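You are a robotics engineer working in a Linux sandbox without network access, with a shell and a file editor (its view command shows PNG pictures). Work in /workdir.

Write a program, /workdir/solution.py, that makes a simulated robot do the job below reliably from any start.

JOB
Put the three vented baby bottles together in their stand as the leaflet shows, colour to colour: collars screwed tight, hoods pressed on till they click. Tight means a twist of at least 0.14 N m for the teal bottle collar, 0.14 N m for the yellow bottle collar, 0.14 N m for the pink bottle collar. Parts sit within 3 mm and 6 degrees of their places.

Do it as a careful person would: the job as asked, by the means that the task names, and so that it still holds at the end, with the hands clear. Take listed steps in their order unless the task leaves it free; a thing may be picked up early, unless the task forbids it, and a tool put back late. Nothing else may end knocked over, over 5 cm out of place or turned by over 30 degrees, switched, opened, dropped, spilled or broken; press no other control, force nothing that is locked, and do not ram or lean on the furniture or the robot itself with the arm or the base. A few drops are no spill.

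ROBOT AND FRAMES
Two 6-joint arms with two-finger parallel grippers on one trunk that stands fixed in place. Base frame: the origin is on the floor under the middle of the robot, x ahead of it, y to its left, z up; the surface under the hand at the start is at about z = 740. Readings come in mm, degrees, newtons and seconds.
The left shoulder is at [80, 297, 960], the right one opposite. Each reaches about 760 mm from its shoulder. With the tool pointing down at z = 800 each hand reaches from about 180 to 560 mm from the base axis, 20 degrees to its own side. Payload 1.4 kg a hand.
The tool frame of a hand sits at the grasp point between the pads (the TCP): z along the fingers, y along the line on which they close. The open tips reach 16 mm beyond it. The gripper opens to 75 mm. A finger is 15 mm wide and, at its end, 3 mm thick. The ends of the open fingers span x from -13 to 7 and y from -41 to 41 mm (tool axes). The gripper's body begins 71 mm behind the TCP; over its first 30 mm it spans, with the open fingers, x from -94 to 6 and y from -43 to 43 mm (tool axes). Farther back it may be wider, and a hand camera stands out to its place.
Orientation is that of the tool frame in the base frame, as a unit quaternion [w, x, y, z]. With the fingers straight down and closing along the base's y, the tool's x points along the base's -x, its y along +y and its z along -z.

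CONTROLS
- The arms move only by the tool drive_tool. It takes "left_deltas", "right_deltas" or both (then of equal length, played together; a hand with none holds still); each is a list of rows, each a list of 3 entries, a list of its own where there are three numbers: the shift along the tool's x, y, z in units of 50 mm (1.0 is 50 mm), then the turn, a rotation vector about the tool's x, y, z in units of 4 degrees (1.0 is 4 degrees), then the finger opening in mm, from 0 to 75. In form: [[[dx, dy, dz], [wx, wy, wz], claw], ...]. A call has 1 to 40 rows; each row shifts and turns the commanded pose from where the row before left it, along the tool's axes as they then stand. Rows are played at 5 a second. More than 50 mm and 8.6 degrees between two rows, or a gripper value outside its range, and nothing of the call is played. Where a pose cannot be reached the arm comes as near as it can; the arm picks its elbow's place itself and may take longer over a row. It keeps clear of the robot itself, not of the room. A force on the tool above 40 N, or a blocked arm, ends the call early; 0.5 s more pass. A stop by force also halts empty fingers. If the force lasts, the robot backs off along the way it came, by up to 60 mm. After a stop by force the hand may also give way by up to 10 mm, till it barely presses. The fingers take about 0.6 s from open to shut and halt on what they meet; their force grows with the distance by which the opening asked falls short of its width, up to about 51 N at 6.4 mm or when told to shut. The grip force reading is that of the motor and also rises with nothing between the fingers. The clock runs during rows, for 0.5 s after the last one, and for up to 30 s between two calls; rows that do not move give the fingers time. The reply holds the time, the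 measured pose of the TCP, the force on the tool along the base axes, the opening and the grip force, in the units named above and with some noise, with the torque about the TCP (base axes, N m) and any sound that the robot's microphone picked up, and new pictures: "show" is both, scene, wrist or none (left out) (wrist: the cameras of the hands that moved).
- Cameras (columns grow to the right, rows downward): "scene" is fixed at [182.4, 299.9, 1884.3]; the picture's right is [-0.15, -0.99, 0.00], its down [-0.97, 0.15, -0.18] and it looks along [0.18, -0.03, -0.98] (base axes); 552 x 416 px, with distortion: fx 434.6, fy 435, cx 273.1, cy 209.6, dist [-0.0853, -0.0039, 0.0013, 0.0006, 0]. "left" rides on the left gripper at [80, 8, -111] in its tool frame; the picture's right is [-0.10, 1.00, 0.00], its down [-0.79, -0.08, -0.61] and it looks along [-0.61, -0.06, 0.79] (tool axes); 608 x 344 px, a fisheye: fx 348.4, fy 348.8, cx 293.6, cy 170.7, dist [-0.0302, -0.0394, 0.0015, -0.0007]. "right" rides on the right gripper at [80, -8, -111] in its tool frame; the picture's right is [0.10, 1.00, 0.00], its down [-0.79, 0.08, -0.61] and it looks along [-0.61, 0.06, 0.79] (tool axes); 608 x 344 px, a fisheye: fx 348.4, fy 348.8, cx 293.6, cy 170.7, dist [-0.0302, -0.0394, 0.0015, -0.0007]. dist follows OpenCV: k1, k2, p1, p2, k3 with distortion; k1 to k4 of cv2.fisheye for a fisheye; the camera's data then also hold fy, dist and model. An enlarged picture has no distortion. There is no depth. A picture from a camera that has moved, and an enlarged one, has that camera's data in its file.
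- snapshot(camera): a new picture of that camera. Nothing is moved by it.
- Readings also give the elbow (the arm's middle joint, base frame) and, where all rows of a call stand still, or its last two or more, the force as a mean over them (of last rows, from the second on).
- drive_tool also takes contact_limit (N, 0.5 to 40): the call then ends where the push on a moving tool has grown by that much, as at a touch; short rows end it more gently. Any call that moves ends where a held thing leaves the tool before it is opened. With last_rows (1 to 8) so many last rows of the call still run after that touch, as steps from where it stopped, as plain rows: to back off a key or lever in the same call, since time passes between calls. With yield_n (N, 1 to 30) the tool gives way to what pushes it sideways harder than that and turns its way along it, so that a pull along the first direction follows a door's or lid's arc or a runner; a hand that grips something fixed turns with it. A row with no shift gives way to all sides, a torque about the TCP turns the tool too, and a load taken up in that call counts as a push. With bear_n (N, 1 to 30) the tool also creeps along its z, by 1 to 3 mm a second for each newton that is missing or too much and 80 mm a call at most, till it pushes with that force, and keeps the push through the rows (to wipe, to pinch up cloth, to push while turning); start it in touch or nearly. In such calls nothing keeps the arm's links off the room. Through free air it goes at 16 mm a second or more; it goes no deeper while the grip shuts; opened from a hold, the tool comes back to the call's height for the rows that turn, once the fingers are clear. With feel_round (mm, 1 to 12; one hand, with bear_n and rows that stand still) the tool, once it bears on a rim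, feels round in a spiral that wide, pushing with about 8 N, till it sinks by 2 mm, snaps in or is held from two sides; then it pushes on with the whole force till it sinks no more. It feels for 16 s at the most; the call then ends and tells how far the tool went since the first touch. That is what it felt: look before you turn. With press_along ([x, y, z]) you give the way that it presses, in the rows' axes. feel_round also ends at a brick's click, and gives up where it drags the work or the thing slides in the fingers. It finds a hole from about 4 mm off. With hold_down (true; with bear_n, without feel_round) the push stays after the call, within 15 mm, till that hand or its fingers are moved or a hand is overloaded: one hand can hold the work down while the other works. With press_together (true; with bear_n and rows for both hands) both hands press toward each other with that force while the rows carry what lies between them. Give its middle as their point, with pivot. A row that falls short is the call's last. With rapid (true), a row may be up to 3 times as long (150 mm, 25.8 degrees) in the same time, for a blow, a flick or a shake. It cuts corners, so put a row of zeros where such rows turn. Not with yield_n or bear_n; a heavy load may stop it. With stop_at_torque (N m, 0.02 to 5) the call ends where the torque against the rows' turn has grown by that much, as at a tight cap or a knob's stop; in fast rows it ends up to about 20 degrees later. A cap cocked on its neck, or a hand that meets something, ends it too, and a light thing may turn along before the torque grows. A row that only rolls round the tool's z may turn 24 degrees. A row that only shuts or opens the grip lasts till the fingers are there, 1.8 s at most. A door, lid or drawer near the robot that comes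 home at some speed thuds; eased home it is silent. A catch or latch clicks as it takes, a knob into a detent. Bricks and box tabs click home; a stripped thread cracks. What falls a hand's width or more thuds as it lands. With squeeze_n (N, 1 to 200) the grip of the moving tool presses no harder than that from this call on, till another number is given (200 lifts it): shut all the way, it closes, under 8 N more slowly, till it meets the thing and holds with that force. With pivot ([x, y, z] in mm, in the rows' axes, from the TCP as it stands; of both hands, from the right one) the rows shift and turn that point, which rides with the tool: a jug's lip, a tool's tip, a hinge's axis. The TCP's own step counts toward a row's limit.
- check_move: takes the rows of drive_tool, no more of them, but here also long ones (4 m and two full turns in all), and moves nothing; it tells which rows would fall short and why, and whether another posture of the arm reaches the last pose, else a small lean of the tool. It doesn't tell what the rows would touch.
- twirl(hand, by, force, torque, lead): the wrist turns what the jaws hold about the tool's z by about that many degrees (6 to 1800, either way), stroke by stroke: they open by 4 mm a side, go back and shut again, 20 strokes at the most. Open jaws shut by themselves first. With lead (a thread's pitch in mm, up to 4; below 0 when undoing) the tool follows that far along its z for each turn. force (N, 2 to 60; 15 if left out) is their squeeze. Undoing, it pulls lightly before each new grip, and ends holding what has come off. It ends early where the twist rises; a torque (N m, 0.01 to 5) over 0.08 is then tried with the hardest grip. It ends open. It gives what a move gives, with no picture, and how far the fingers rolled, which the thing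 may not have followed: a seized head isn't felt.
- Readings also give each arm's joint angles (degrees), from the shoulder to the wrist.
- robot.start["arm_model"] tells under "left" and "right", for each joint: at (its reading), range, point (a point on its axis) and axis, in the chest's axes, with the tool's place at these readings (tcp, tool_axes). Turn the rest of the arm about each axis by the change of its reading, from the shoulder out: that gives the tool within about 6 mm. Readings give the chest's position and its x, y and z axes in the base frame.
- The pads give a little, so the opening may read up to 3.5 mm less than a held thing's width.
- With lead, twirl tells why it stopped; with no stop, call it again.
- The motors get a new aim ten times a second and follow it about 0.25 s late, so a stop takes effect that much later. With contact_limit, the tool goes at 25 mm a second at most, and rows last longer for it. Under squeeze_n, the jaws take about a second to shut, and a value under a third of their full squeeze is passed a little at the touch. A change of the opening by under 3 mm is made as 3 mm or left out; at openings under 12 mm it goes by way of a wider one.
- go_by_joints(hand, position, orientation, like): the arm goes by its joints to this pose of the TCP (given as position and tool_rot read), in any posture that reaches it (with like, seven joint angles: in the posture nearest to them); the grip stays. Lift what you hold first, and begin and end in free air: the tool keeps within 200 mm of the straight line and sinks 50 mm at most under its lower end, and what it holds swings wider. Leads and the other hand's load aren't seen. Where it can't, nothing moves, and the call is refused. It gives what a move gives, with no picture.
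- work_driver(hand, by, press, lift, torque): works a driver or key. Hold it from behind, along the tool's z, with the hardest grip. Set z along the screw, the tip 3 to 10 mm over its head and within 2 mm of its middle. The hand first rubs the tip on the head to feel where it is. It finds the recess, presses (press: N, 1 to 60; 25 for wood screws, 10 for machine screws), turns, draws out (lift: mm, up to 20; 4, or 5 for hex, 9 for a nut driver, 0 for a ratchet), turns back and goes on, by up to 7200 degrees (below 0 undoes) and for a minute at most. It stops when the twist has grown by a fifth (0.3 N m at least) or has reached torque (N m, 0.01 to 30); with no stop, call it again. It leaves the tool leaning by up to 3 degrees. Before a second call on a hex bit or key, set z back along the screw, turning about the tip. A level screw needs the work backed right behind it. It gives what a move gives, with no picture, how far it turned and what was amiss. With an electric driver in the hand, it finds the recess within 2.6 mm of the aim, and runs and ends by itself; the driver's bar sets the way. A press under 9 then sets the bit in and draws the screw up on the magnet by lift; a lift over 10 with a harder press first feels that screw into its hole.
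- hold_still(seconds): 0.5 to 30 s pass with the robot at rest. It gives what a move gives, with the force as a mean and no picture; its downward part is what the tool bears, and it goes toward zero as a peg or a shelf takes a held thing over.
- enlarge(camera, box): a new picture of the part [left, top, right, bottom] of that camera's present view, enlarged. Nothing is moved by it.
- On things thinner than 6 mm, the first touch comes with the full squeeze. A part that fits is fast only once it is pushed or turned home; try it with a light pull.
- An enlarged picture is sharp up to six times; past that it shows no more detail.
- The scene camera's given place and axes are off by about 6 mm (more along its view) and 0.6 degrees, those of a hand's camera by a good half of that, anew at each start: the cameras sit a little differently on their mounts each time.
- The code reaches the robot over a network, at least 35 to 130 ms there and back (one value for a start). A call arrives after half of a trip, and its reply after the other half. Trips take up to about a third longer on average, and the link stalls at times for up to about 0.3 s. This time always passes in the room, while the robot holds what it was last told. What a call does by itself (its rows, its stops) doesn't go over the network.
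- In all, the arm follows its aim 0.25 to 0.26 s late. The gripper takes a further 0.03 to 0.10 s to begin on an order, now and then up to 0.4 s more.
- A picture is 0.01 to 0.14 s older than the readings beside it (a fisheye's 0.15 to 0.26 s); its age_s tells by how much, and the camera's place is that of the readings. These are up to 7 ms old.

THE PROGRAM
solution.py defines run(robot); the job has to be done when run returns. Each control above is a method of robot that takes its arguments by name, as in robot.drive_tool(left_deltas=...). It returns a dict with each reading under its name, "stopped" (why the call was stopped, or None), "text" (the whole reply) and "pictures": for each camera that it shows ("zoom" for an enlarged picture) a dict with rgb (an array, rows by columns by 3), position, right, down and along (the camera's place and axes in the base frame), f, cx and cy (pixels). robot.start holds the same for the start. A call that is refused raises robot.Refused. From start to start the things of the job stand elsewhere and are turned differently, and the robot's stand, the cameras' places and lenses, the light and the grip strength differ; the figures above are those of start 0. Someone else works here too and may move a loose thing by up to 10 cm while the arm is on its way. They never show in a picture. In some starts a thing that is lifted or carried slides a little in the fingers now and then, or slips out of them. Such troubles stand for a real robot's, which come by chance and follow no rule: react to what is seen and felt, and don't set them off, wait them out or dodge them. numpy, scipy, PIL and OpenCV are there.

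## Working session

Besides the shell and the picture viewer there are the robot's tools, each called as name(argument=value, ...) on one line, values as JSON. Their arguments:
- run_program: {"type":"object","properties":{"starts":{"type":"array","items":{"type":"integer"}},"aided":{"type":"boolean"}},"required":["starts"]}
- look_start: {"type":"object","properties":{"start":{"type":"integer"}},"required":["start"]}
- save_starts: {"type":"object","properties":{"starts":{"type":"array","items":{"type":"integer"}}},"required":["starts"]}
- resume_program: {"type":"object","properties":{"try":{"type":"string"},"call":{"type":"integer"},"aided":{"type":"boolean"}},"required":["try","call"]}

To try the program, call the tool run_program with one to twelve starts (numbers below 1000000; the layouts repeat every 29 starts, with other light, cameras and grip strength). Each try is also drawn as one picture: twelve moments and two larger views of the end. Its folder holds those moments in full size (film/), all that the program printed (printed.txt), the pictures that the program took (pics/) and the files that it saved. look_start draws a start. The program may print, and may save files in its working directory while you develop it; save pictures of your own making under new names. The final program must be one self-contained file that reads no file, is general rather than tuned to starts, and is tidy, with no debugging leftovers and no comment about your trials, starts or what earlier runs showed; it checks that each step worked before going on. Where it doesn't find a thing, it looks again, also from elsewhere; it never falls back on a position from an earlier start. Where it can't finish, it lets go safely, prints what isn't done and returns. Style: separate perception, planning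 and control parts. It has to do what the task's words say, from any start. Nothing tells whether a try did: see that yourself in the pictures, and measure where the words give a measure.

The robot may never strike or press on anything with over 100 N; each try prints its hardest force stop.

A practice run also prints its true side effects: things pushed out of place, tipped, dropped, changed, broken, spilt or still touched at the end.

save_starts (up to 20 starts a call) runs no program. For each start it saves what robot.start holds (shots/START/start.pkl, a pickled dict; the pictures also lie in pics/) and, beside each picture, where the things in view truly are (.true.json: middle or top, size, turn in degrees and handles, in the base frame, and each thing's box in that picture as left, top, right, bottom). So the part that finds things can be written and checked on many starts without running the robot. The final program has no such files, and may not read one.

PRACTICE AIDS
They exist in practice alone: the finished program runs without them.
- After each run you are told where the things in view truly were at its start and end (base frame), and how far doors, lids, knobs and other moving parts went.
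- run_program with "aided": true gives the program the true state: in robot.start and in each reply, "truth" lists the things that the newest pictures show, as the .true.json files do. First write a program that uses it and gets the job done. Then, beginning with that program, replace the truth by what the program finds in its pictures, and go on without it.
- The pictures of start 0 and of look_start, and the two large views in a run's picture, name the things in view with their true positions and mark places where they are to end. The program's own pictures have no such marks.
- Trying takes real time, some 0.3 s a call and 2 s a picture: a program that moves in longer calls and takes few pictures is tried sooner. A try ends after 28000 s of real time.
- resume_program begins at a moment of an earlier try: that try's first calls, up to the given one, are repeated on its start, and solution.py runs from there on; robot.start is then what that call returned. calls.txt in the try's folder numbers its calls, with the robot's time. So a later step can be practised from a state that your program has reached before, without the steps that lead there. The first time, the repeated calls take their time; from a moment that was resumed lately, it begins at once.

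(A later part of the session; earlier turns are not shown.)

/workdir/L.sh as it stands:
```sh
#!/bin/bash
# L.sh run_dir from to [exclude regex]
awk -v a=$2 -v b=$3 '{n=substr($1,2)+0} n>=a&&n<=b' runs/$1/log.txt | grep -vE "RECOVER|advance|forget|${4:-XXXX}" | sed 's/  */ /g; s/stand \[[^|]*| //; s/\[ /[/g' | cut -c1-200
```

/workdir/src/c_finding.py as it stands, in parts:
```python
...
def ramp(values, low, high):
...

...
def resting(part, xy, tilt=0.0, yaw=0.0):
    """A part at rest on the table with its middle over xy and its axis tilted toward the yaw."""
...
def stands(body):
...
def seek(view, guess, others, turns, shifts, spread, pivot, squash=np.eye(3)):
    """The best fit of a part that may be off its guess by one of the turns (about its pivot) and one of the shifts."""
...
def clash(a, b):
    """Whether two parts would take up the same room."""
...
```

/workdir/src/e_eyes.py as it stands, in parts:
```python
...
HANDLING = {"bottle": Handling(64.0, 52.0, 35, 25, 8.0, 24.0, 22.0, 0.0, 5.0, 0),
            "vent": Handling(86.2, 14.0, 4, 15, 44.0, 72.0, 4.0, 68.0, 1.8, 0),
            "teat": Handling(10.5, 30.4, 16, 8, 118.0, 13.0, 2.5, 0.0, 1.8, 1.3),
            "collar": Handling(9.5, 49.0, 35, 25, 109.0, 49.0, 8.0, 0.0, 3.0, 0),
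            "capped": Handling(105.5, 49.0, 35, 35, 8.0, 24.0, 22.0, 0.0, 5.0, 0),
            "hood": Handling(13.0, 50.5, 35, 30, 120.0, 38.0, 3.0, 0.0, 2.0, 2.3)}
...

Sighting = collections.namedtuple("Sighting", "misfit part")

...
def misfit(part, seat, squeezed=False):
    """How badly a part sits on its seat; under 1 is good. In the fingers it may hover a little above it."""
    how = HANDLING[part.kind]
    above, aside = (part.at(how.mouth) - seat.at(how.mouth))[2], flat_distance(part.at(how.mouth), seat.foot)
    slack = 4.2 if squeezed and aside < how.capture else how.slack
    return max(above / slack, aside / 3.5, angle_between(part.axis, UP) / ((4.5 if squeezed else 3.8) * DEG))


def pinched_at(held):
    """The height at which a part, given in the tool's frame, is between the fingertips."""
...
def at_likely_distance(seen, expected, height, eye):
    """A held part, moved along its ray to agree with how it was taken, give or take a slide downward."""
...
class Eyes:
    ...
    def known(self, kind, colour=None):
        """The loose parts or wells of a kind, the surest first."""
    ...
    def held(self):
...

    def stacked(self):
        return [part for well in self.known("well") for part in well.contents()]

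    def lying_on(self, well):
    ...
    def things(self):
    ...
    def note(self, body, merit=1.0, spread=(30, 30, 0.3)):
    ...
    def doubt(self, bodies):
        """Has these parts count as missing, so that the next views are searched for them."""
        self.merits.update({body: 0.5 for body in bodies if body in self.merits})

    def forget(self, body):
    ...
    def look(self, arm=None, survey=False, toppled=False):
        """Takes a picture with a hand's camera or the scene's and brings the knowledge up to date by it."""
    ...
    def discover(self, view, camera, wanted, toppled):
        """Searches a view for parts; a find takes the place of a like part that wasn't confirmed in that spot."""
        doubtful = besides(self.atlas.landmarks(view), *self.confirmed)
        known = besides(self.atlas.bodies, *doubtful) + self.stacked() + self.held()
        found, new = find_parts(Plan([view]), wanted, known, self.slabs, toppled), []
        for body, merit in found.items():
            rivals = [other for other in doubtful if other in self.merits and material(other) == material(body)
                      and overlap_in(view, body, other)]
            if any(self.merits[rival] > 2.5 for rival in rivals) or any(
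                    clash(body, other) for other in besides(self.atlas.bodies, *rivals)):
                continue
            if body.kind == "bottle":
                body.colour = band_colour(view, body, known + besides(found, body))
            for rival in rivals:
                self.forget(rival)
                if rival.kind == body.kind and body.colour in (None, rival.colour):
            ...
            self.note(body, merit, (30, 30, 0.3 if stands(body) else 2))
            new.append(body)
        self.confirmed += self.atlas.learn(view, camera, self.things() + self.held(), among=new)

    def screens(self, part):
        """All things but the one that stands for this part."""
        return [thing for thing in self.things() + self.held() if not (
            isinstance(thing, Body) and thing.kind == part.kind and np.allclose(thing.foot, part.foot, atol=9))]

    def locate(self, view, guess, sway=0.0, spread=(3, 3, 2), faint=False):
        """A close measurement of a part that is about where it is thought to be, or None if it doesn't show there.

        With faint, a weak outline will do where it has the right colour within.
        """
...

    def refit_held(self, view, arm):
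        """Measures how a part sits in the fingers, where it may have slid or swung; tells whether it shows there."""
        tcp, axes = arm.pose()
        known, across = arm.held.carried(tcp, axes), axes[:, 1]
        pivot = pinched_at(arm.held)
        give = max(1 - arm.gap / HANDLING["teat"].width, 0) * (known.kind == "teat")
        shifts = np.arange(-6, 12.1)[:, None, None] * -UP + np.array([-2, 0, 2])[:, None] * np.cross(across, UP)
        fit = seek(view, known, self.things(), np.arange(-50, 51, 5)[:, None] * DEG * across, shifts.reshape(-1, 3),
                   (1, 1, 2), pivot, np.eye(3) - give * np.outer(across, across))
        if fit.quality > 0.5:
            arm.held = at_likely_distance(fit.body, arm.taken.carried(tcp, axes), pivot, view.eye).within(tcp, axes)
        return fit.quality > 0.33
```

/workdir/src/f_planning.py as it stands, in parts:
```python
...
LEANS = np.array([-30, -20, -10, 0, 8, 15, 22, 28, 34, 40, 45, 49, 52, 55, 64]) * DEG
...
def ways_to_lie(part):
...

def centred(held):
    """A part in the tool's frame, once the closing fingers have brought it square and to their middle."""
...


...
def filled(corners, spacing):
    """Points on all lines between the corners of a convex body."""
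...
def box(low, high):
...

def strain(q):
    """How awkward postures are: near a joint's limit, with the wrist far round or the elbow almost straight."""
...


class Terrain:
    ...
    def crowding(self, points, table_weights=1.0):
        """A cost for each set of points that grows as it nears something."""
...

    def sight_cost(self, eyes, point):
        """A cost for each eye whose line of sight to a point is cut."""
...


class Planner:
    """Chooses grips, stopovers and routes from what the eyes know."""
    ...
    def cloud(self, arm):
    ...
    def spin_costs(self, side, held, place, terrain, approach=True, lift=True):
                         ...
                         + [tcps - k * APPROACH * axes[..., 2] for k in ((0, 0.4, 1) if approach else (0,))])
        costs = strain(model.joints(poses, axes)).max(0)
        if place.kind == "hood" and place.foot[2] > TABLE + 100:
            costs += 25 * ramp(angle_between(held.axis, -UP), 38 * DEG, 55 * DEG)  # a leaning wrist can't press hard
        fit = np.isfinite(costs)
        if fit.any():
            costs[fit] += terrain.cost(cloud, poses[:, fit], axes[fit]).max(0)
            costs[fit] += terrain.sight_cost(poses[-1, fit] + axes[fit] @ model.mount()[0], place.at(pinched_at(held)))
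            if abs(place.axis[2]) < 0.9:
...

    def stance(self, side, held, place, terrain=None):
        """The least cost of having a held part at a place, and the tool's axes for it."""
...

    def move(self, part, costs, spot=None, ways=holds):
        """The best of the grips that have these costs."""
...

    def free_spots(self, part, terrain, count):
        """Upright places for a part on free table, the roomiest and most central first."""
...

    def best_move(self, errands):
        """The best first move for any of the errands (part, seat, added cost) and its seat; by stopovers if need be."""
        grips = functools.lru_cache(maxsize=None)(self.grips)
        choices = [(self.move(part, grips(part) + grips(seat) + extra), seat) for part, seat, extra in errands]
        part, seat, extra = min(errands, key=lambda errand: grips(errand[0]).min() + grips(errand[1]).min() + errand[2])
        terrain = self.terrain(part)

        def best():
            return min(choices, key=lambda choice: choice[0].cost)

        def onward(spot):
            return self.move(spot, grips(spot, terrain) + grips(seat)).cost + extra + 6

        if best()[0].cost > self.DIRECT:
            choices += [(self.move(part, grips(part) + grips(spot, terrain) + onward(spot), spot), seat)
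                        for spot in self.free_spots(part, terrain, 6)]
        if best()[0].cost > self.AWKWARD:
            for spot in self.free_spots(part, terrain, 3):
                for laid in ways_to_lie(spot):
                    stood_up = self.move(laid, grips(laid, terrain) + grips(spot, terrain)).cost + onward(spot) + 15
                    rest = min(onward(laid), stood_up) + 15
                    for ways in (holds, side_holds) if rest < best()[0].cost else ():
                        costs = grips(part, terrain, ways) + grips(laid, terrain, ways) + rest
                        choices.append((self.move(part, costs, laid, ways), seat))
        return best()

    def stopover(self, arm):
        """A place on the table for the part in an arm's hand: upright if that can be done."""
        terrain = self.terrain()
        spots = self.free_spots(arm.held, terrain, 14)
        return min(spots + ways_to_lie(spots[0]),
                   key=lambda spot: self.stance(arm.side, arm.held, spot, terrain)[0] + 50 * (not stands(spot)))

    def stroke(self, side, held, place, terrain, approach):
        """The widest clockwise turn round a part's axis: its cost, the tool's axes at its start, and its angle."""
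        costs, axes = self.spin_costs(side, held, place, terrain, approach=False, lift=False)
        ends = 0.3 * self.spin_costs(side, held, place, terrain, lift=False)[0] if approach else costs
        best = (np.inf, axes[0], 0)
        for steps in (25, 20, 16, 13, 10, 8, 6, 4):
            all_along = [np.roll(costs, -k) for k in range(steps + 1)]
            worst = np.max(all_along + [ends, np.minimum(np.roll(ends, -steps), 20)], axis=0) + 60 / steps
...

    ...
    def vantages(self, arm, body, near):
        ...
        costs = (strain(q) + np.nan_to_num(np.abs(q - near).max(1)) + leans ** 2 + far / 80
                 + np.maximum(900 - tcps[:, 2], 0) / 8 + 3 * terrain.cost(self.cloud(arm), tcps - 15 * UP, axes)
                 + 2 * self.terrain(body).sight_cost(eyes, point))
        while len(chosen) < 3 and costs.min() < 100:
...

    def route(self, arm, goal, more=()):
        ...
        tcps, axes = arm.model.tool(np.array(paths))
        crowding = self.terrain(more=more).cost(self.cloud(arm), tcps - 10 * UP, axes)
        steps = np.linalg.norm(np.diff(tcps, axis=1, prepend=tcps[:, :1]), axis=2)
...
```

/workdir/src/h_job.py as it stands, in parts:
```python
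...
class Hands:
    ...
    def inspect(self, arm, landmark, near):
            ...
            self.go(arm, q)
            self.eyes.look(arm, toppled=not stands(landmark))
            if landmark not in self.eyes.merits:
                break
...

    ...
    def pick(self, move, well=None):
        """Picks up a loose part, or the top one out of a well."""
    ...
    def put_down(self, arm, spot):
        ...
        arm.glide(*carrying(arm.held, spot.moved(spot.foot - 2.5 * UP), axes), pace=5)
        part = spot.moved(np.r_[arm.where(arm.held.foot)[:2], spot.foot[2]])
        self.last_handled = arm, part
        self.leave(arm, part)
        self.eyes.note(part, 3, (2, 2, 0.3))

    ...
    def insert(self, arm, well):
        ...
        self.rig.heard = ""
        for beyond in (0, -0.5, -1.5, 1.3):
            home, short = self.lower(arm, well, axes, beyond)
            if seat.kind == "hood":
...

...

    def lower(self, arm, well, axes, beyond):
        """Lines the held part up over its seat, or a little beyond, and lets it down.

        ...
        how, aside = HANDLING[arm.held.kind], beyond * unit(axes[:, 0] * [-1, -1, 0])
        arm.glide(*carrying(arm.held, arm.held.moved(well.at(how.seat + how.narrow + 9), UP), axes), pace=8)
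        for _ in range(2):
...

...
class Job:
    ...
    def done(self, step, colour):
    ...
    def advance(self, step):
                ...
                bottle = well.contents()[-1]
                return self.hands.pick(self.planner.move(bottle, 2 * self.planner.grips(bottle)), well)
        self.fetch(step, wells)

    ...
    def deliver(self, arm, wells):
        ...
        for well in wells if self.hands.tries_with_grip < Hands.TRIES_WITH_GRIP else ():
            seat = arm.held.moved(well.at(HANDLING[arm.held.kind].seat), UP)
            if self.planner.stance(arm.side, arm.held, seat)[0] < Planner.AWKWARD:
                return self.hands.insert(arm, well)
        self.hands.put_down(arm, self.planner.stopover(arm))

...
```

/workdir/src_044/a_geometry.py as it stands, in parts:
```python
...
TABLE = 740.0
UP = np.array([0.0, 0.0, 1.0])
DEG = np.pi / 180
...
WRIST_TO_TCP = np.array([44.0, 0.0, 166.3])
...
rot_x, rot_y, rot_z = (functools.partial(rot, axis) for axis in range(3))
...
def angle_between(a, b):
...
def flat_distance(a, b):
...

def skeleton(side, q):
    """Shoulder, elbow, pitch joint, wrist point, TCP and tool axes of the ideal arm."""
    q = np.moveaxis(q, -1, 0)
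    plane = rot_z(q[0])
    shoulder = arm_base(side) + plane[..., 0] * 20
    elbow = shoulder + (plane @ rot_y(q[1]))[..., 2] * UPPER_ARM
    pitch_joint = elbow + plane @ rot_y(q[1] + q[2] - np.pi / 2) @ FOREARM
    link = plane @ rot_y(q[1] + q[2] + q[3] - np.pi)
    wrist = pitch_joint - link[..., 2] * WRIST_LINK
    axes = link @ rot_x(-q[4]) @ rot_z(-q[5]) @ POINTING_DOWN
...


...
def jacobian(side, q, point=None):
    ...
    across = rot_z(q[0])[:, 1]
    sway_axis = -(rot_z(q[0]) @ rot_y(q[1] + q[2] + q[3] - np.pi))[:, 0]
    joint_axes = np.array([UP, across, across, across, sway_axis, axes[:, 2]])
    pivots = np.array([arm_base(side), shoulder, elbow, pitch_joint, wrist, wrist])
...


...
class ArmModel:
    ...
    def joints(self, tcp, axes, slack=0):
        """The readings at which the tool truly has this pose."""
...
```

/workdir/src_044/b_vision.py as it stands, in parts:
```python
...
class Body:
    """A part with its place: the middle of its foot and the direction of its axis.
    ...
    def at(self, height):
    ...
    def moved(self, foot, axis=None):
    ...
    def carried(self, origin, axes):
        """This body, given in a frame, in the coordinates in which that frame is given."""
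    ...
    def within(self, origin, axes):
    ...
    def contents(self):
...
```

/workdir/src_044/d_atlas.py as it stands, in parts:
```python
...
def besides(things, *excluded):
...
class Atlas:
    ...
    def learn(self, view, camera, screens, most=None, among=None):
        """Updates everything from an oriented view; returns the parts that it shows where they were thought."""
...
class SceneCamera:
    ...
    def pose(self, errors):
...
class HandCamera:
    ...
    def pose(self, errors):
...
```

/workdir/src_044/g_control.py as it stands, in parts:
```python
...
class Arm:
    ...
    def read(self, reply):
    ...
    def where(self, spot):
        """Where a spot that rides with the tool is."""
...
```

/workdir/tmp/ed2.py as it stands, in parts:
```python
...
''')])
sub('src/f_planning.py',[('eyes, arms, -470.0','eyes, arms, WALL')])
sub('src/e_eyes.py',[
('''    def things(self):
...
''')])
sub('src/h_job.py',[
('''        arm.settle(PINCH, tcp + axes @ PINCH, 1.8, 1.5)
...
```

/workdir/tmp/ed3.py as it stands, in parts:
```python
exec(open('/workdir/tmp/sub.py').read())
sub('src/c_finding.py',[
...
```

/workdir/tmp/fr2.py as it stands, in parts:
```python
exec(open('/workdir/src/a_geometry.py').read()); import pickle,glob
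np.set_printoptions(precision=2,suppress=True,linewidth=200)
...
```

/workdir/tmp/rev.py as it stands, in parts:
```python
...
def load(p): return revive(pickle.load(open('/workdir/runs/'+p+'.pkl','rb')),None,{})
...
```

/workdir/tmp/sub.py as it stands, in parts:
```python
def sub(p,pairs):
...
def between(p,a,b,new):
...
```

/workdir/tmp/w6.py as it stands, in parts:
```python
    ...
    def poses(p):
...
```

View /workdir/tmp/m.jpg

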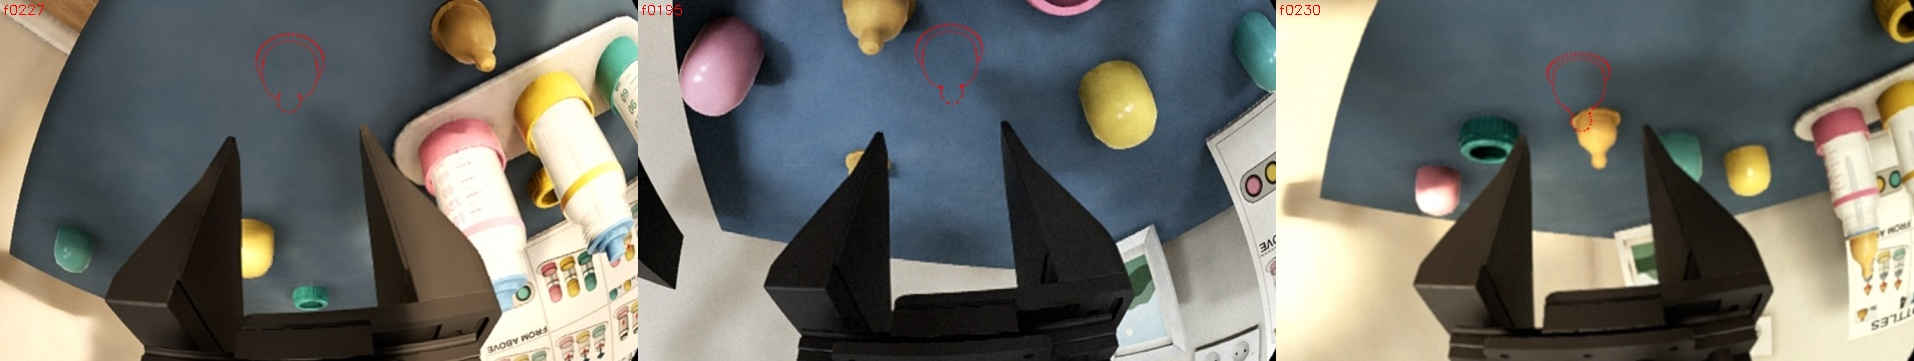

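```bash
cd /workdir && ./L.sh 045_start395 596 680 "settle|locate|orbit" | cut -c1-150 | head -50; echo; ./L.sh 045_start395 790 860 "orbit" | cut -c1-150 | head -60
```

```text
#597 1228s sight collar lean 54 est [1.8 -0.6 21.5] tilt [-2.5 -0.3] ERR [-2.3 1.2 0.5] truetilt 1 q87
#599 1231s held q [72 67 68 54 59] d [0.2 0.1 -0.2] ang 0.4 
#599 1231s sight collar lean 53 est [0.9 -0.2 10.5] tilt [-1.9 0.1] ERR [-2.3 1. -0.4] truetilt 0 q73
#599 1231s lowered False F [0.1 -0.6 2.1]
#601 1234s sight collar lean 54 est [-0.8 -0.7 22.4] tilt [-0.4 -0.1] ERR [-2.4 0.5 -0.6] truetilt 1 q85
#608 1248s sight collar lean 53 est [0.8 -0.2 20.1] tilt [-1.1 -0. ] ERR [-2.3 0.9 0.1] truetilt 1 q86
#613 1258s sight collar lean 55 est [0.3 0.2 6.1] tilt [1. -0.2] ERR [-1.7 0.6 -0.8] truetilt 1 q83
#613 1258s lowered False F [-7.4 -4. 1.4]
#615 1260s sight collar lean 54 est [-1.9 0.2 12.2] tilt [-0.6 -0.4] ERR [-2.1 0.2 0.3] truetilt 1 q77
#619 1268s sight collar lean 54 est [1.7 0.3 16. ] tilt [-1.1 -0.1] ERR [1.5 0.3 2. ] truetilt 1 q82
#624 1278s sight collar lean 54 est [2.5 0.7 10.9] tilt [-0.9 -0.1] ERR [1.6 1.3 0.9] truetilt 0 q82
#624 1278s lowered False F [-4.9 -2.3 1.7]
#626 1281s sight collar lean 53 est [-0.4 0.1 21.4] tilt [-0.5 -0.1] ERR [-1.3 0.7 0.4] truetilt 1 q89
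#629 1286s sight collar lean 54 est [4.7 0.5 28. ] tilt [-1.8 -0.1] ERR [-1.3 -0. 0.1] truetilt 1 q84
#632 1291s sight collar lean 55 est [3.4 0.1 10.5] tilt [0.6 -0.5] ERR [-2.2 0.9 -0.4] truetilt 1 q76
#632 1291s lowered False F [0.2 0.3 1.1]
#634 1296s onseat teat q0.85 n47 d [2.4 4.2 -0. ] ax [0.4 -0.1] 
#636 1299s onseat teat q0.87 n71 d [2. 1.4 -0.5] ax [1.7 1.2] 
#638 1303s onseat teat q0.74 n42 d [1.8 1.5 1. ] ax [-3. -8.2] 
#638 1303s truth: teat [636 82 878] t0 z858.0 | bottle [635 81 802] t0 z748.0 | tube [636 81 827] t0 z784.0
#638 1303s >>> Trying again: the pink collar doesn't go home.
#639 1304s PUT_DOWN right pink collar@[430. 120. 740.]
#643 1312s held q [66 80 69 69 45] d [-0.9 -0.6 -0.3] ang 2.7 
#646 1320s note pink collar@[431.6 122.5 740. ] (3,)
#646 1320s PICK Move(3 left pink collar@[431.6 122.5 740. ] lean45 )
#655 1343s reloc collar q0.72 n153 ray/side/up [-0.4 -0.3 -0.5] elbow 135 
#657 1346s gap 48.9 crept [0.3 -0.2 0.1]
#658 1349s INSERT left pink well@[622. 87.4 739.8]
#662 1358s held q [71 64 46 72 41] d [-0.1 0.1 -0.1] ang 0.8 
#662 1358s sight collar lean 46 est [-4. 2.4 59.4] tilt [1.6 -0.3] ERR [-0.3 -0.2 0.5] truetilt 1 q73
#664 1361s held q [65 65 50 64 21] d [0. -0.1 -0.1] ang 0.4 
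#664 1361s sight collar lean 45 est [0.5 0.2 17.3] tilt [-0.3 0.3] ERR [-0.6 0.1 -0.7] truetilt 1 q65
#669 1371s held q [65 65 47 32 63] d [-0. 0. 0.] ang 0.1 
#669 1371s sight collar lean 45 est [1.2 -0.4 18.3] tilt [-0.4 0.3] ERR [-0.8 -0.7 -0.7] truetilt 1 q65
#671 1374s sight collar lean 45 est [-0.9 -0. -0.3] tilt [0.9 -0.1] ERR [-1.9 0.8 -0.2] truetilt 0 q80
#671 1374s lowered True F [-7. 2.3 -0.6]
#674 1379s onseat pink collar q0.87 n93 d [-0.6 0.1 0.1] ax [0.2 -0. ] 
#674 1379s truth: teat [634 82 878] t0 z858.0 | bottle [634 82 802] t0 z748.0 | tube [633 82 827] t0 z784.0 | collar [634 82 859] t0 z849.0
#674 1379s RUN_DOWN pink well@[622. 87.4 739.8]

#790 1650s INSERT left pink well@[620.5 86.9 739.8]
#794 1660s held q [69 69 70 66 72] d [0.3 -0.1 -0.1] ang 0.5 
#794 1660s sight capped lean 46 est [-2.9 4.1 35.6] tilt [1. -0.2] q72
#796 1662s held q [65 65 71 72 66] d [0. 0. -0.] ang 0.1 
#796 1662s sight capped lean 46 est [-1.2 1.2 32. ] tilt [0.4 -0. ] q73
#800 1672s settle x4 step mm [0.2 12.8 0.9]
#801 1672s held q [67 67 65 71 64] d [0.2 -0. 0.1] ang 0.3 
#801 1672s sight capped lean 47 est [3.4 -2.6 34.3] tilt [-0.3 0.6] q72
#804 1678s held q [74 72 72 73 72] d [0.8 0. -0.9] ang 2.0 
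#804 1678s sight capped lean 49 est [-4. -0.3 -0.1] tilt [1.9 -0.3] q74
#804 1678s lowered False F [0.4 -1.4 4. ]
#806 1681s held q [71 71 69 70 70] d [0.1 0. -0. ] ang 0.2 
#806 1681s sight capped lean 49 est [-2.9 0.5 23.9] tilt [0.8 -0.3] q71
#807 1684s settle x1 step mm [0.4 2.7 1.4]
#808 1684s held q [70 70 71 72 70] d [-0. -0. 0.] ang 0.0 
#808 1684s sight capped lean 49 est [1.2 -1.4 25.1] tilt [0.1 0.2] q72
#811 1689s held q [67 65 65 66 66] d [2.6 0.3 -4.1] ang 8.2 
#811 1689s sight capped lean 57 est [8.7 -4.3 23.3] tilt [3.4 0.6] q67
#811 1689s lowered False F [0.6 -0.9 5.1]
#813 1692s held q [62 62 60 64 46] d [0.1 -0. 0. ] ang 0.3 
#813 1692s sight capped lean 57 est [-2.7 2.5 23.4] tilt [1. -0.4] q65
#815 1698s settle x2 step mm [-0.6 2.5 1.4]
#816 1698s held q [60 62 54 63 58] d [-0. -0. -0.] ang 0.0 
#816 1698s sight capped lean 57 est [0.4 -0.6 25.1] tilt [0.3 0.1] q64
#819 1703s held q [57 58 57 60 58] d [2. 0.3 -3.7] ang 7.3 
#819 1703s sight capped lean 65 est [-2.4 -1.9 21.3] tilt [4.4 0.5] q61
#819 1703s lowered False F [-3.3 0.9 4.8]
#821 1706s held q [53 53 55 51 47] d [-0.1 -0. -0.3] ang 0.3 
#821 1706s sight capped lean 65 est [-4. 2.2 23.7] tilt [1.1 -0.7] q56
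#822 1709s settle x1 step mm [0.6 6.7 -0.9]
#823 1709s held q [47 47 51 51 46] d [0. 0. 0.] ang 0.0 
#823 1709s sight capped lean 65 est [2.1 -1.2 27.8] tilt [-0.1 0.2] q52
#826 1714s held q [20 66 65 66 40] d [2.1 0.5 -5. ] ang 10.1 
#826 1714s sight capped lean 75 est [-0.9 -1.5 22.1] tilt [6.4 0.4] q67
#826 1714s lowered False F [-1.5 0.3 4.6]
#827 1718s >>> Trying again: the pink capped doesn't go home.
#829 1721s PUT_DOWN left pink capped@[370. -120. 740.]
#831 1725s held q [64 65 68 66 67] d [0. 0. -0.1] ang 0.0 
#833 1729s held q [55 55 57 63 60] d [0. -0.1 0. ] ang 0.1 
#836 1735s note pink capped@[373.6 -122.5 740. ] (3,)
#836 1735s PICK Move(2 left pink capped@[373.6 -122.5 740. ] lean45 )
#843 1750s reloc capped q0.74 n215 ray/side/up [0.7 -0.2 -0.5] elbow 98 
#845 1752s gap 48.9 crept [0.3 -0.1 0.1]
#846 1755s INSERT left pink well@[619.3 87.6 739.8]
#850 1764s sight capped lean 46 est [-4.8 4.9 35. ] tilt [1.8 0. ] q79
#852 1766s sight capped lean 46 est [-4.7 2.5 23.3] tilt [0.9 -0.2] q80
#853 1769s settle x1 step mm [-1.4 3.4 -0.7]
#854 1769s sight capped lean 46 est [1. 1. 25.2] tilt [-0.1 0.2] q80
#857 1774s sight capped lean 48 est [-2.5 -0.2 -0.4] tilt [1.5 -0.2] q79
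#857 1774s lowered True F [-0.1 -0.9 3.8]
#860 1778s onseat pink capped q0.81 n129 d [-1.4 -0.2 0. ] ax [0.4 -0.3] 
#860 1778s truth: teat [631 80 878] t0 z858.0 | bottle [631 80 802] t0 z748.0 | tube [631 80 827] t0 z784.0 | collar [631 80 855] t0 z844.0
#860 1778s PICK Move(10 left teal hood@[553.1 -68.4 739.9] lean34 )
```

```bash
cd /workdir && ./L.sh 045_start237 174 250 "onseat.*FAILED" | cut -c1-150
```

```text
#178 371s locate vent q0.74 n99 d [-1. -3.9 1. ] ax [-0.5 8.4] 
#183 384s settle x4 step mm [-1. 1.5 0.8]
#184 384s reloc vent q0.71 n173 ray/side/up [1.5 -1. -0.3] elbow 68 
#186 389s >>> Trying again: the fingers missed the vent and stopped 0 mm apart.
#189 394s PICK Move(1 left vent@[500.2 525.3 755.4] ax[-1.1 3.7 57.2] lean22 )
#191 397s FORGOT vent@[500.2 525.3 755.4] ax[-1.1 3.7 57.2] in review merit 2.5
#191 397s note vent@[464.3 521.2 744.1] ax[32.6 45.7 11.5] (0.6740947961807251,)
#191 397s >>> Trying again: the vent is not where it was.
#194 405s SEARCH [vent]
#196 407s searched; missing []
#196 407s PICK Move(29 left vent@[463.6 520.1 743.7] ax[32.6 45.7 11.5] lean97 vent@[279.9 -9.9 743.8] ax[39.6 -39.6 11.9])
#207 438s settle x5 step mm [0. 0.4 0.7]
#208 438s reloc vent q0.86 n167 ray/side/up [-1.8 -0.8 0.3] elbow 69 
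#210 441s gap 13.0 crept [0.3 0. 0.1]
#211 444s PUT_DOWN left vent@[279.9 -9.9 743.8] ax[39.6 -39.6 11.9]
#218 462s note vent@[280.2 -9. 743.8] ax[39.6 -39.6 11.9] (3,)
#218 462s PICK Move(3 right vent@[280.2 -9. 743.8] ax[39.6 -39.6 11.9] lean45 )
#221 472s DOUBT vent@[280.2 -9. 743.8] ax[39.6 -39.6 11.9]
#223 476s locate teal bottle q0.54 n59 d [-0.1 -3. -0. ] 
#223 476s DOUBT vent@[280.2 -9. 743.8] ax[39.6 -39.6 11.9]
#225 484s DOUBT vent@[280.2 -9. 743.8] ax[39.6 -39.6 11.9]
#225 484s FORGOT vent@[280.2 -9. 743.8] ax[39.6 -39.6 11.9] in inspect merit 0.5
#225 484s >>> Trying again: the vent is not where it was.
#228 492s SEARCH [vent]
#232 502s note vent@[280.1 -7.8 743.9] ax[42.5 -36.6 11.7] (0.7728520631790161,)
#234 511s searched; missing []
#234 511s PICK Move(4 right vent@[281.5 -7.8 742.9] ax[42.5 -36.6 11.7] lean52 )
#236 516s DOUBT vent@[281.4 -7.8 742.9] ax[42.5 -36.6 11.7]
#243 531s settle x1 step mm [1.1 0.4 -0.8]
#244 531s reloc vent q0.75 n177 ray/side/up [-0.9 0.6 0.6] elbow 112 
#246 534s gap 12.8 crept [-0. 0. 0.]
#247 537s INSERT right teal well@[463.9 94.5 739.7]
```

```bash
cd /workdir && cp -r src src_045 && cat > tmp/e46.py <<'E'
exec(open('tmp/sub.py').read())
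sub('src/a_geometry.py',[
('''    link = plane @ rot_y(q[1] + q[2] + q[3] - np.pi)
    wrist =''','''    link = plane @ rot_y(q[1] + q[2] + q[3] - np.pi)
    wrist ='''),
('''def skeleton(side, q):''','''def link_axes(q):
    """The axes of the link between the pitch joint and the wrist point."""
    return rot_z(q[..., 0]) @ rot_y(q[..., 1:4].sum(-1) - np.pi)


def skeleton(side, q):'''),
('''    q = np.moveaxis(q, -1, 0)
    plane = rot_z(q[0])
''','''    link, q = link_axes(q), np.moveaxis(q, -1, 0)
    plane = rot_z(q[0])
'''),
('''    link = plane @ rot_y(q[1] + q[2] + q[3] - np.pi)
''',''),
('''    sway_axis = -(rot_z(q[0]) @ rot_y(q[1] + q[2] + q[3] - np.pi))[:, 0]
    joint_axes = np.array([UP, across, across, across, sway_axis, axes[:, 2]])''',
'''    joint_axes = np.array([UP, across, across, across, -link_axes(q)[:, 0], axes[:, 2]])'''),
])
sub('src/e_eyes.py',[
('''    return max(above / slack, aside / 3.5, angle_between(part.axis, UP) / ((4.5 if squeezed else 3.8) * DEG))''',
'''    tilt = angle_between(part.axis, UP) / ((4.5 if squeezed else 3.8) * DEG)
    return max(above / slack, aside / (8.0 if how.narrow > 20 else 3.5), tilt)'''),
('''    def stacked(self):
        return [part for well in self.known("well") for part in well.contents()]
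''','''    def stacked(self, least_merit=0):
        return [part for well in self.known("well") if self.merits[well] > least_merit for part in well.contents()]
'''),
('''        self.merits.update({body: 0.5 for body in bodies if body in self.merits})''',
'''        self.merits.update({body: DOUBTED for body in bodies if body in self.merits})'''),
('''Sighting = collections''','''DOUBTED = 0.5

Sighting = collections'''),
('''        known = besides(self.atlas.bodies, *doubtful) + self.stacked() + self.held()''',
'''        known = besides(self.atlas.bodies, *doubtful) + self.stacked(DOUBTED) + self.held()'''),
('''            if any(self.merits[rival] > 2.5 for rival in rivals) or any(
                    clash(body, other) for other in besides(self.atlas.bodies, *rivals)):
                continue
''','''            if self.ruled_out(body, rivals):
                continue
'''),
('''            new.append(body)
        self.confirmed += self.atlas.learn(view, camera, self.things() + self.held(), among=new)
''','''            new.append(body)
        if any(body.kind == "well" for body in new):  # the stand has moved, so its other wells have too
            for well in [well for well in self.known("well") if self.merits[well] == DOUBTED]:
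                self.forget(well)
        self.confirmed += self.atlas.learn(view, camera, self.things() + self.held(), among=new)

    def ruled_out(self, find, rivals):
        """Whether a find is at odds with what is known: in a sure part's place, or a well far from the stand."""
        far = [well for well in self.known("well") if find.kind == "well" and flat_distance(well.foot, find.foot) > 200]
        return (any(self.merits[body] > 2.5 for body in rivals + far)
                or any(clash(find, body) for body in besides(self.atlas.bodies, *rivals)))
'''),
])
between('src/e_eyes.py','    def refit_held(self, view, arm):','        return fit.quality > 0.33','''    def refit_held(self, view, arm):
        """Measures how a part sits in the fingers, where it may have slid or swung; tells whether it shows there."""
        tcp, axes = arm.pose()
        across, give = axes[:, 1], max(1 - arm.gap / HANDLING["teat"].width, 0) * (arm.held.kind == "teat")

        def around(held):
            part, slides = held.carried(tcp, axes), itertools.product(np.arange(-24, 6.1, 1.2), (-4, -2, 0, 2, 4))
            return seek(view, part, self.things(), np.arange(-50, 51, 5)[:, None] * DEG * across,
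                        np.array(list(slides)) @ [part.axis, np.cross(across, part.axis)], (1, 1, 2),
                        pinched_at(held), np.eye(3) - give * np.outer(across, across))

        fit = around(arm.held)
        if fit.quality < 0.6 and arm.held is not arm.taken:
            fit = max(fit, around(arm.taken), key=lambda choice: choice.quality + 0.1 * (choice is fit))
        if fit.quality > 0.5:
            seen = at_likely_distance(fit.body, arm.taken.carried(tcp, axes), pinched_at(arm.held), view.eye)
            arm.held = seen.within(tcp, axes)
''')
sub('src/f_planning.py',[
('''def centred(held):''','''def ways_to_tip(part):
    """Places on the rim of its foot from which a squat part that is let go falls upright."""
    yaws = range(-90, 91, 45) if part.kind in ("teat", "collar", "hood") else ()
    return [resting(part, part.foot[:2], 30 * DEG, yaw * DEG) for yaw in yaws]


def comes_to_stand(place):
    return place.axis[2] > 0.8


def centred(held):'''),
('''def strain(q):''','''WRIST_POINTS = np.vstack([filled(box((25, -30, -30), (92, 30, 30)), 20), filled(box((-34, -38, 40), (34, 38, 108)), 30)])


def strain(q):'''),
('''    def sight_cost(self, eyes, point):''','''    def arm_cost(self, cloud, q, tcps, axes):
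        """The same with the housings of the wrist's motors, for the postures that go with the poses."""
        wrist = (tcps - axes @ WRIST_TO_TCP)[..., None, :] + WRIST_POINTS @ link_axes(np.nan_to_num(q)).swapaxes(-1, -2)
        return np.maximum(self.cost(cloud, tcps, axes), self.crowding(wrist))

    def sight_cost(self, eyes, point):'''),
('''        costs = strain(model.joints(poses, axes)).max(0)
        if place.kind == "hood" and place.foot[2] > TABLE + 100:
            costs += 25 * ramp(angle_between(held.axis, -UP), 38 * DEG, 55 * DEG)  # a leaning wrist can't press hard
        fit = np.isfinite(costs)
        if fit.any():
            costs[fit] += terrain.cost(cloud, poses[:, fit], axes[fit]).max(0)
''','''        q = model.joints(poses, axes)
        costs = strain(q).max(0)
        fit = np.isfinite(costs)
        if fit.any():
            costs[fit] += terrain.arm_cost(cloud, q[:, fit], poses[:, fit], axes[fit]).max(0)
'''),
('''    def move(self, part, costs, spot=None, ways=holds):''','''    def seatings(self, seat):
        """The same for a seat, where a leaning camera can't tell distance and a leaning wrist can't press hard."""
        steep = {"teat": (34, 50), "collar": (34, 50), "hood": (38, 58)}.get(seat.kind, (42, 75))
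        return self.grips(seat) + 30 * ramp(LEANS / DEG, *steep)

    def move(self, part, costs, spot=None, ways=holds):'''),
('''3 * terrain.cost(self.cloud(arm), tcps - 15 * UP, axes)
                 + 2 *''','''3 * terrain.arm_cost(self.cloud(arm), q, tcps - 15 * UP, axes)
                 + 2 *'''),
('''self.terrain(more=more).cost(self.cloud(arm), tcps - 10 * UP, axes)''','''self.terrain(more=more).arm_cost(self.cloud(arm), np.array(paths), tcps - 10 * UP, axes)'''),
])
between('src/f_planning.py','    def best_move(self, errands):','    def stroke(self, side','''    def best_move(self, errands):
        """The best first move for any of the errands (part, seat, added cost) and its seat; by stopovers if need be."""
        grips, seatings = (functools.lru_cache(maxsize=None)(costs) for costs in (self.grips, self.seatings))
        choices = [(self.move(part, grips(part) + seatings(seat) + extra), seat) for part, seat, extra in errands]
        part, seat, extra = min(errands, key=lambda each: grips(each[0]).min() + seatings(each[1]).min() + each[2])
        terrain = self.terrain(part)

        def best():
            return min(choices, key=lambda choice: choice[0].cost)

        def onward(spot):
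            return self.move(spot, grips(spot, terrain, holds) + seatings(seat)).cost + extra + 6

        def shift(start, goal, rest, ways):
            return self.move(start, grips(start, terrain, ways) + grips(goal, terrain, ways) + rest, goal, ways)

        def ways_up(start, spot):
            tipped = itertools.product(() if comes_to_stand(start) else ways_to_tip(spot), (holds, side_holds))
            return [shift(start, spot, onward(spot), holds)] + [
                shift(start, goal, onward(spot) + 6, ways) for goal, ways in tipped]

        for spot in self.free_spots(part, terrain, 6 if stands(part) else 3) if best()[0].cost > self.DIRECT else ():
            choices += [(move, seat) for move in ways_up(part, spot)]
        for spot in self.free_spots(part, terrain, 3) if best()[0].cost > self.AWKWARD else ():
            for laid in ways_to_lie(spot):
                rest = min(onward(laid), *(move.cost + 15 for move in ways_up(laid, spot))) + 15
                choices += [(shift(part, laid, rest, ways), seat) for ways in (holds, side_holds)]
        return best()

    def stopover(self, arm):
        """A place on the table for the part in an arm's hand: upright if that can be done."""
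        terrain = self.terrain()
        spots = self.free_spots(arm.held, terrain, 14)
        places = [(spot, 0) for spot in spots] + [(place, 50) for place in ways_to_lie(spots[0])]
        places += [(place, 8) for spot in spots[:3] for place in ways_to_tip(spot)]
        return min(places, key=lambda each: self.stance(arm.side, arm.held, each[0], terrain)[0] + each[1])[0]

    def can_seat(self, arm, seat):
        """Whether an arm can set its part on a seat as it holds it, or about as well as any grip could."""
        cost = self.stance(arm.side, arm.held, seat)[0]
        return cost < self.AWKWARD or cost < min(self.grips(seat).min() + self.DIRECT, self.HOPELESS)

''')
sub('src/h_job.py',[
('''            self.eyes.look(arm, toppled=not stands(landmark))
            if landmark not in''','''            view = self.eyes.look(arm, toppled=not stands(landmark))
            if arm.held:
                self.eyes.refit_held(view, arm)
            if landmark not in'''),
('''        part = spot.moved(np.r_[arm.where(arm.held.foot)[:2], spot.foot[2]])
''','''        xy = arm.where(arm.held.foot)[:2]
        part = spot.moved(np.r_[xy, TABLE], UP) if comes_to_stand(spot) else spot.moved(np.r_[xy, spot.foot[2]])
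'''),
('''        self.eyes.note(part, 3, (2, 2, 0.3))''','''        self.eyes.note(part, 3, (2, 2, 0.3) if stands(spot) else (4, 4, 0.3))'''),
('''        for beyond in (0, -0.5, -1.5, 1.3):
            home, short = self.lower(arm, well, axes, beyond)''','''        for beyond, hover in ((0, 9), (-0.5, 14), (-1.5, 14), (1.3, 14)):
            home, short = self.lower(arm, well, axes, beyond, hover)'''),
('''    def lower(self, arm, well, axes, beyond):
        """Lines the held part up over its seat, or a little beyond, and lets it down.''','''    def lower(self, arm, well, axes, beyond, hover):
        """Lines the held part up, hovering over its seat or a little beyond, and lets it down.'''),
('how.seat + how.narrow + 9)','how.seat + how.narrow + hover)'),
('''            seat = arm.held.moved(well.at(HANDLING[arm.held.kind].seat), UP)
            if self.planner.stance(arm.side, arm.held, seat)[0] < Planner.AWKWARD:
''','''            if self.planner.can_seat(arm, arm.held.moved(well.at(HANDLING[arm.held.kind].seat), UP)):
'''),
('''self.planner.move(bottle, 2 * self.planner.grips(bottle))''','''self.planner.move(bottle, self.planner.grips(bottle) + self.planner.seatings(bottle))'''),
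])
E
cat tmp/sub.py; python3 tmp/e46.py; awk 'length>120{print FILENAME": "FNR}' src/*.py; tail -8 src/e_eyes.py; grep -n "def stroke" -B4 -A2 src/f_planning.py
```

```text
def sub(p,pairs):
    p='/workdir/'+p; s=open(p).read()
    for a,b in pairs:
        assert s.count(a)==1,(p,a,s.count(a))
        s=s.replace(a,b)
    open(p,'w').write(s)
def between(p,a,b,new):
    p='/workdir/'+p; s=open(p).read(); assert s.count(a)==1,(a,s.count(a)); i=s.index(a); j=s.index(b,i+1) if b else len(s)
    open(p,'w').write(s[:i]+new+s[j:])
src/f_planning.py: 109
src/h_job.py: 413

        fit = around(arm.held)
        if fit.quality < 0.6 and arm.held is not arm.taken:
            fit = max(fit, around(arm.taken), key=lambda choice: choice.quality + 0.1 * (choice is fit))
        if fit.quality > 0.5:
            seen = at_likely_distance(fit.body, arm.taken.carried(tcp, axes), pinched_at(arm.held), view.eye)
            arm.held = seen.within(tcp, axes)
        return fit.quality > 0.33
282-        """Whether an arm can set its part on a seat as it holds it, or about as well as any grip could."""
283-        cost = self.stance(arm.side, arm.held, seat)[0]
284-        return cost < self.AWKWARD or cost < min(self.grips(seat).min() + self.DIRECT, self.HOPELESS)
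285-
286:    def stroke(self, side, held, place, terrain, approach):
287-        """The widest clockwise turn round a part's axis: its cost, the tool's axes at its start, and its angle."""
288-        costs, axes = self.spin_costs(side, held, place, terrain, approach=False, lift=False)
```

```bash
cd /workdir && cat > tmp/e47.py <<'E'
exec(open('tmp/sub.py').read())
sub('src/f_planning.py',[
('''WRIST_POINTS = np.vstack([filled(box((25, -30, -30), (92, 30, 30)), 20), filled(box((-34, -38, 40), (34, 38, 108)), 30)])
''','''WRIST_POINTS = np.vstack([filled(box((25, -30, -30), (92, 30, 30)), 20),
                          filled(box((-34, -38, 40), (34, 38, 108)), 30)])
'''),
])
sub('src/h_job.py',[
('''                return self.hands.pick(self.planner.move(bottle, self.planner.grips(bottle) + self.planner.seatings(bottle)), well)
''','''                costs = self.planner.grips(bottle) + self.planner.seatings(bottle)
                return self.hands.pick(self.planner.move(bottle, costs), well)
'''),
])
E
python3 tmp/e47.py; awk 'length>120{print FILENAME": "FNR}' src/*.py
cat > tmp/y5.py <<'E'
exec(open('/workdir/tmp/rev.py').read())
def dm(m): return 'cost %.1f %s %s@%s lean %.0f spot %s'%(m.cost,m.side,m.part,m.part.foot,np.arctan2(-m.held.axis[0],-m.held.axis[2])/DEG,(m.spot.foot,m.spot.axis) if m.spot else None)
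def plan(ck,kind,colour,wellcolour,fix=None):
    job=load(ck); P=job.planner; E=job.eyes; t0=time.time()
    part=E.known(kind,colour)[0]; well=E.well(wellcolour)
    if fix: fix(E,part)
    seat=Body(kind,colour,well.at(HANDLING[kind].seat))
    print(ck,dm(P.best_move([(part,seat,0)])[0]),'%.1fs'%(time.time()-t0))
print(len(WRIST_POINTS))
plan('045_start181/ck0638','teat',None,'pink',lambda E,p:E.forget(E.known('teat')[1]))
plan('045_start181/ck0474','collar','pink','pink')
plan('045_start181/ck0565','collar','pink','pink')
plan('045_start269/ck0131','bottle','teal','teal')
plan('045_start395/ck0294','collar','pink','pink')
E
python3 tmp/y5.py
```

```text
136
045_start181/ck0638 cost 56.0 left teat@[312.3 227.  757.4] lean -105 spot (array([ 370. , -119. ,  758.9]), array([ 0. ,  1. , -0.3])) 42.4s
045_start181/ck0474 cost 6.7 right pink collar@[ 592.5 -121.9  740.2] lean 22 spot (array([330.,  40., 740.]), array([0., 0., 1.])) 1.7s
045_start181/ck0565 cost 11.7 left pink collar@[378.2   6.4 764.6] lean 52 spot (array([370., -60., 740.]), array([0., 0., 1.])) 5.0s
045_start269/ck0131 cost 20.4 left teal bottle@[273.  276.2 765.4] lean 64 spot (array([470., -40., 740.]), array([0., 0., 1.])) 1.2s
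045_start395/ck0294 cost 30.2 right pink collar@[ 738.9 -175.2  740. ] lean 52 spot (array([430.,   0., 740.]), array([0., 0., 1.])) 1.8s
```

```bash
cd /workdir && cat > tmp/e48.py <<'E'
exec(open('tmp/sub.py').read())
sub('src/f_planning.py',[
('''        grips, seatings = (functools.lru_cache(maxsize=None)(costs) for costs in (self.grips, self.seatings))
''','''        grips, seatings, tips = map(functools.lru_cache(maxsize=None), (self.grips, self.seatings, ways_to_tip))
'''),
('else ways_to_tip(spot), (holds','else tips(spot), (holds'),
])
E
python3 tmp/e48.py; python3 tmp/y5.py | head -2; echo "RESUME='/workdir/runs/045_start181/ck0638.pkl'" > exp/options.py; ./dev.sh; sed -n 636,640p runs/045_start181/calls.txt
```

```text
136
045_start181/ck0638 cost 56.0 left teat@[312.3 227.  757.4] lean -105 spot (array([ 370. , -119. ,  758.9]), array([ 0. ,  1. , -0.3])) 12.0s
built 2496
636 1272.9 s drive_tool
637 1274.1 s drive_tool
638 1277.0 s drive_tool
639 1281.6 s drive_tool
640 1284.2 s drive_tool
```

resume_program(try="045_start181", call=638, aided=true)

```text
start 181: the program ran to its end; ended at 2058 s after 357 calls; force stops 0; side effects: none; picture: runs/046_start181/film.png
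truly, at the start (base frame, mm): bottle stand middle [459.0, 205.0, 756.0], turned 96.0 degrees; teal vented bottle middle [640.0, 547.0, 794.0], turned 164.0 degrees; vent tube middle [413.0, 560.0, 783.0], turned 178.0 degrees; latex teat middle [344.0, -47.0, 760.0], turned 3.0 degrees; yellow vented bottle middle [281.0, 353.0, 794.0], turned -107.0 degrees; vent tube middle [562.0, 387.0, 783.0], turned -41.0 degrees; latex teat middle [565.0, 33.0, 760.0], turned 116.0 degrees; pink vented bottle middle [273.0, 564.0, 794.0], turned 169.0 degrees; vent tube middle [590.0, 305.0, 783.0], turned -161.0 degrees; latex teat middle [254.0, -125.0, 760.0], turned 116.0 degrees; teal bottle collar middle [346.0, -179.0, 750.0], turned 101.0 degrees; teal teat hood middle [290.0, 125.0, 762.0], turned 138.0 degrees; yellow bottle collar middle [334.0, 20.0, 750.0], turned 179.0 degrees; yellow teat hood middle [471.0, -68.0, 762.0], turned -55.0 degrees; pink bottle collar middle [598.0, -132.0, 750.0], turned -149.0 degrees; pink teat hood middle [437.0, -203.0, 762.0], turned 107.0 degrees
truly, at the end (base frame, mm): bottle stand middle [459.0, 205.0, 756.0], turned 96.0 degrees; teal vented bottle middle [467.0, 125.0, 802.0], turned 46.0 degrees; vent tube middle [452.0, 285.0, 827.0], turned 117.0 degrees; yellow vented bottle middle [459.0, 205.0, 802.0], turned 50.0 degrees; vent tube middle [466.0, 126.0, 827.0], turned -134.0 degrees; pink vented bottle middle [451.0, 284.0, 802.0], turned 117.0 degrees; vent tube middle [459.0, 206.0, 827.0], turned 132.0 degrees; teal bottle collar middle [467.0, 125.0, 855.0], turned -126.0 degrees; teal teat hood middle [467.0, 125.0, 881.0], turned 149.0 degrees; yellow bottle collar middle [459.0, 205.0, 855.0],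 turned -35.0 degrees; yellow teat hood middle [459.0, 205.0, 881.0], turned -55.0 degrees; pink bottle collar middle [451.0, 284.0, 855.0], turned -24.0 degrees; pink teat hood middle [451.0, 284.0, 881.0], turned 161.0 degrees; vent drying holder middle [455.0, 484.0, 781.0], turned -93.0 degrees
Trying again: stopped in row 7 (left hand): the held thing left the tool; the commanded pose is now the measured one.
All three bottles are put together.
```

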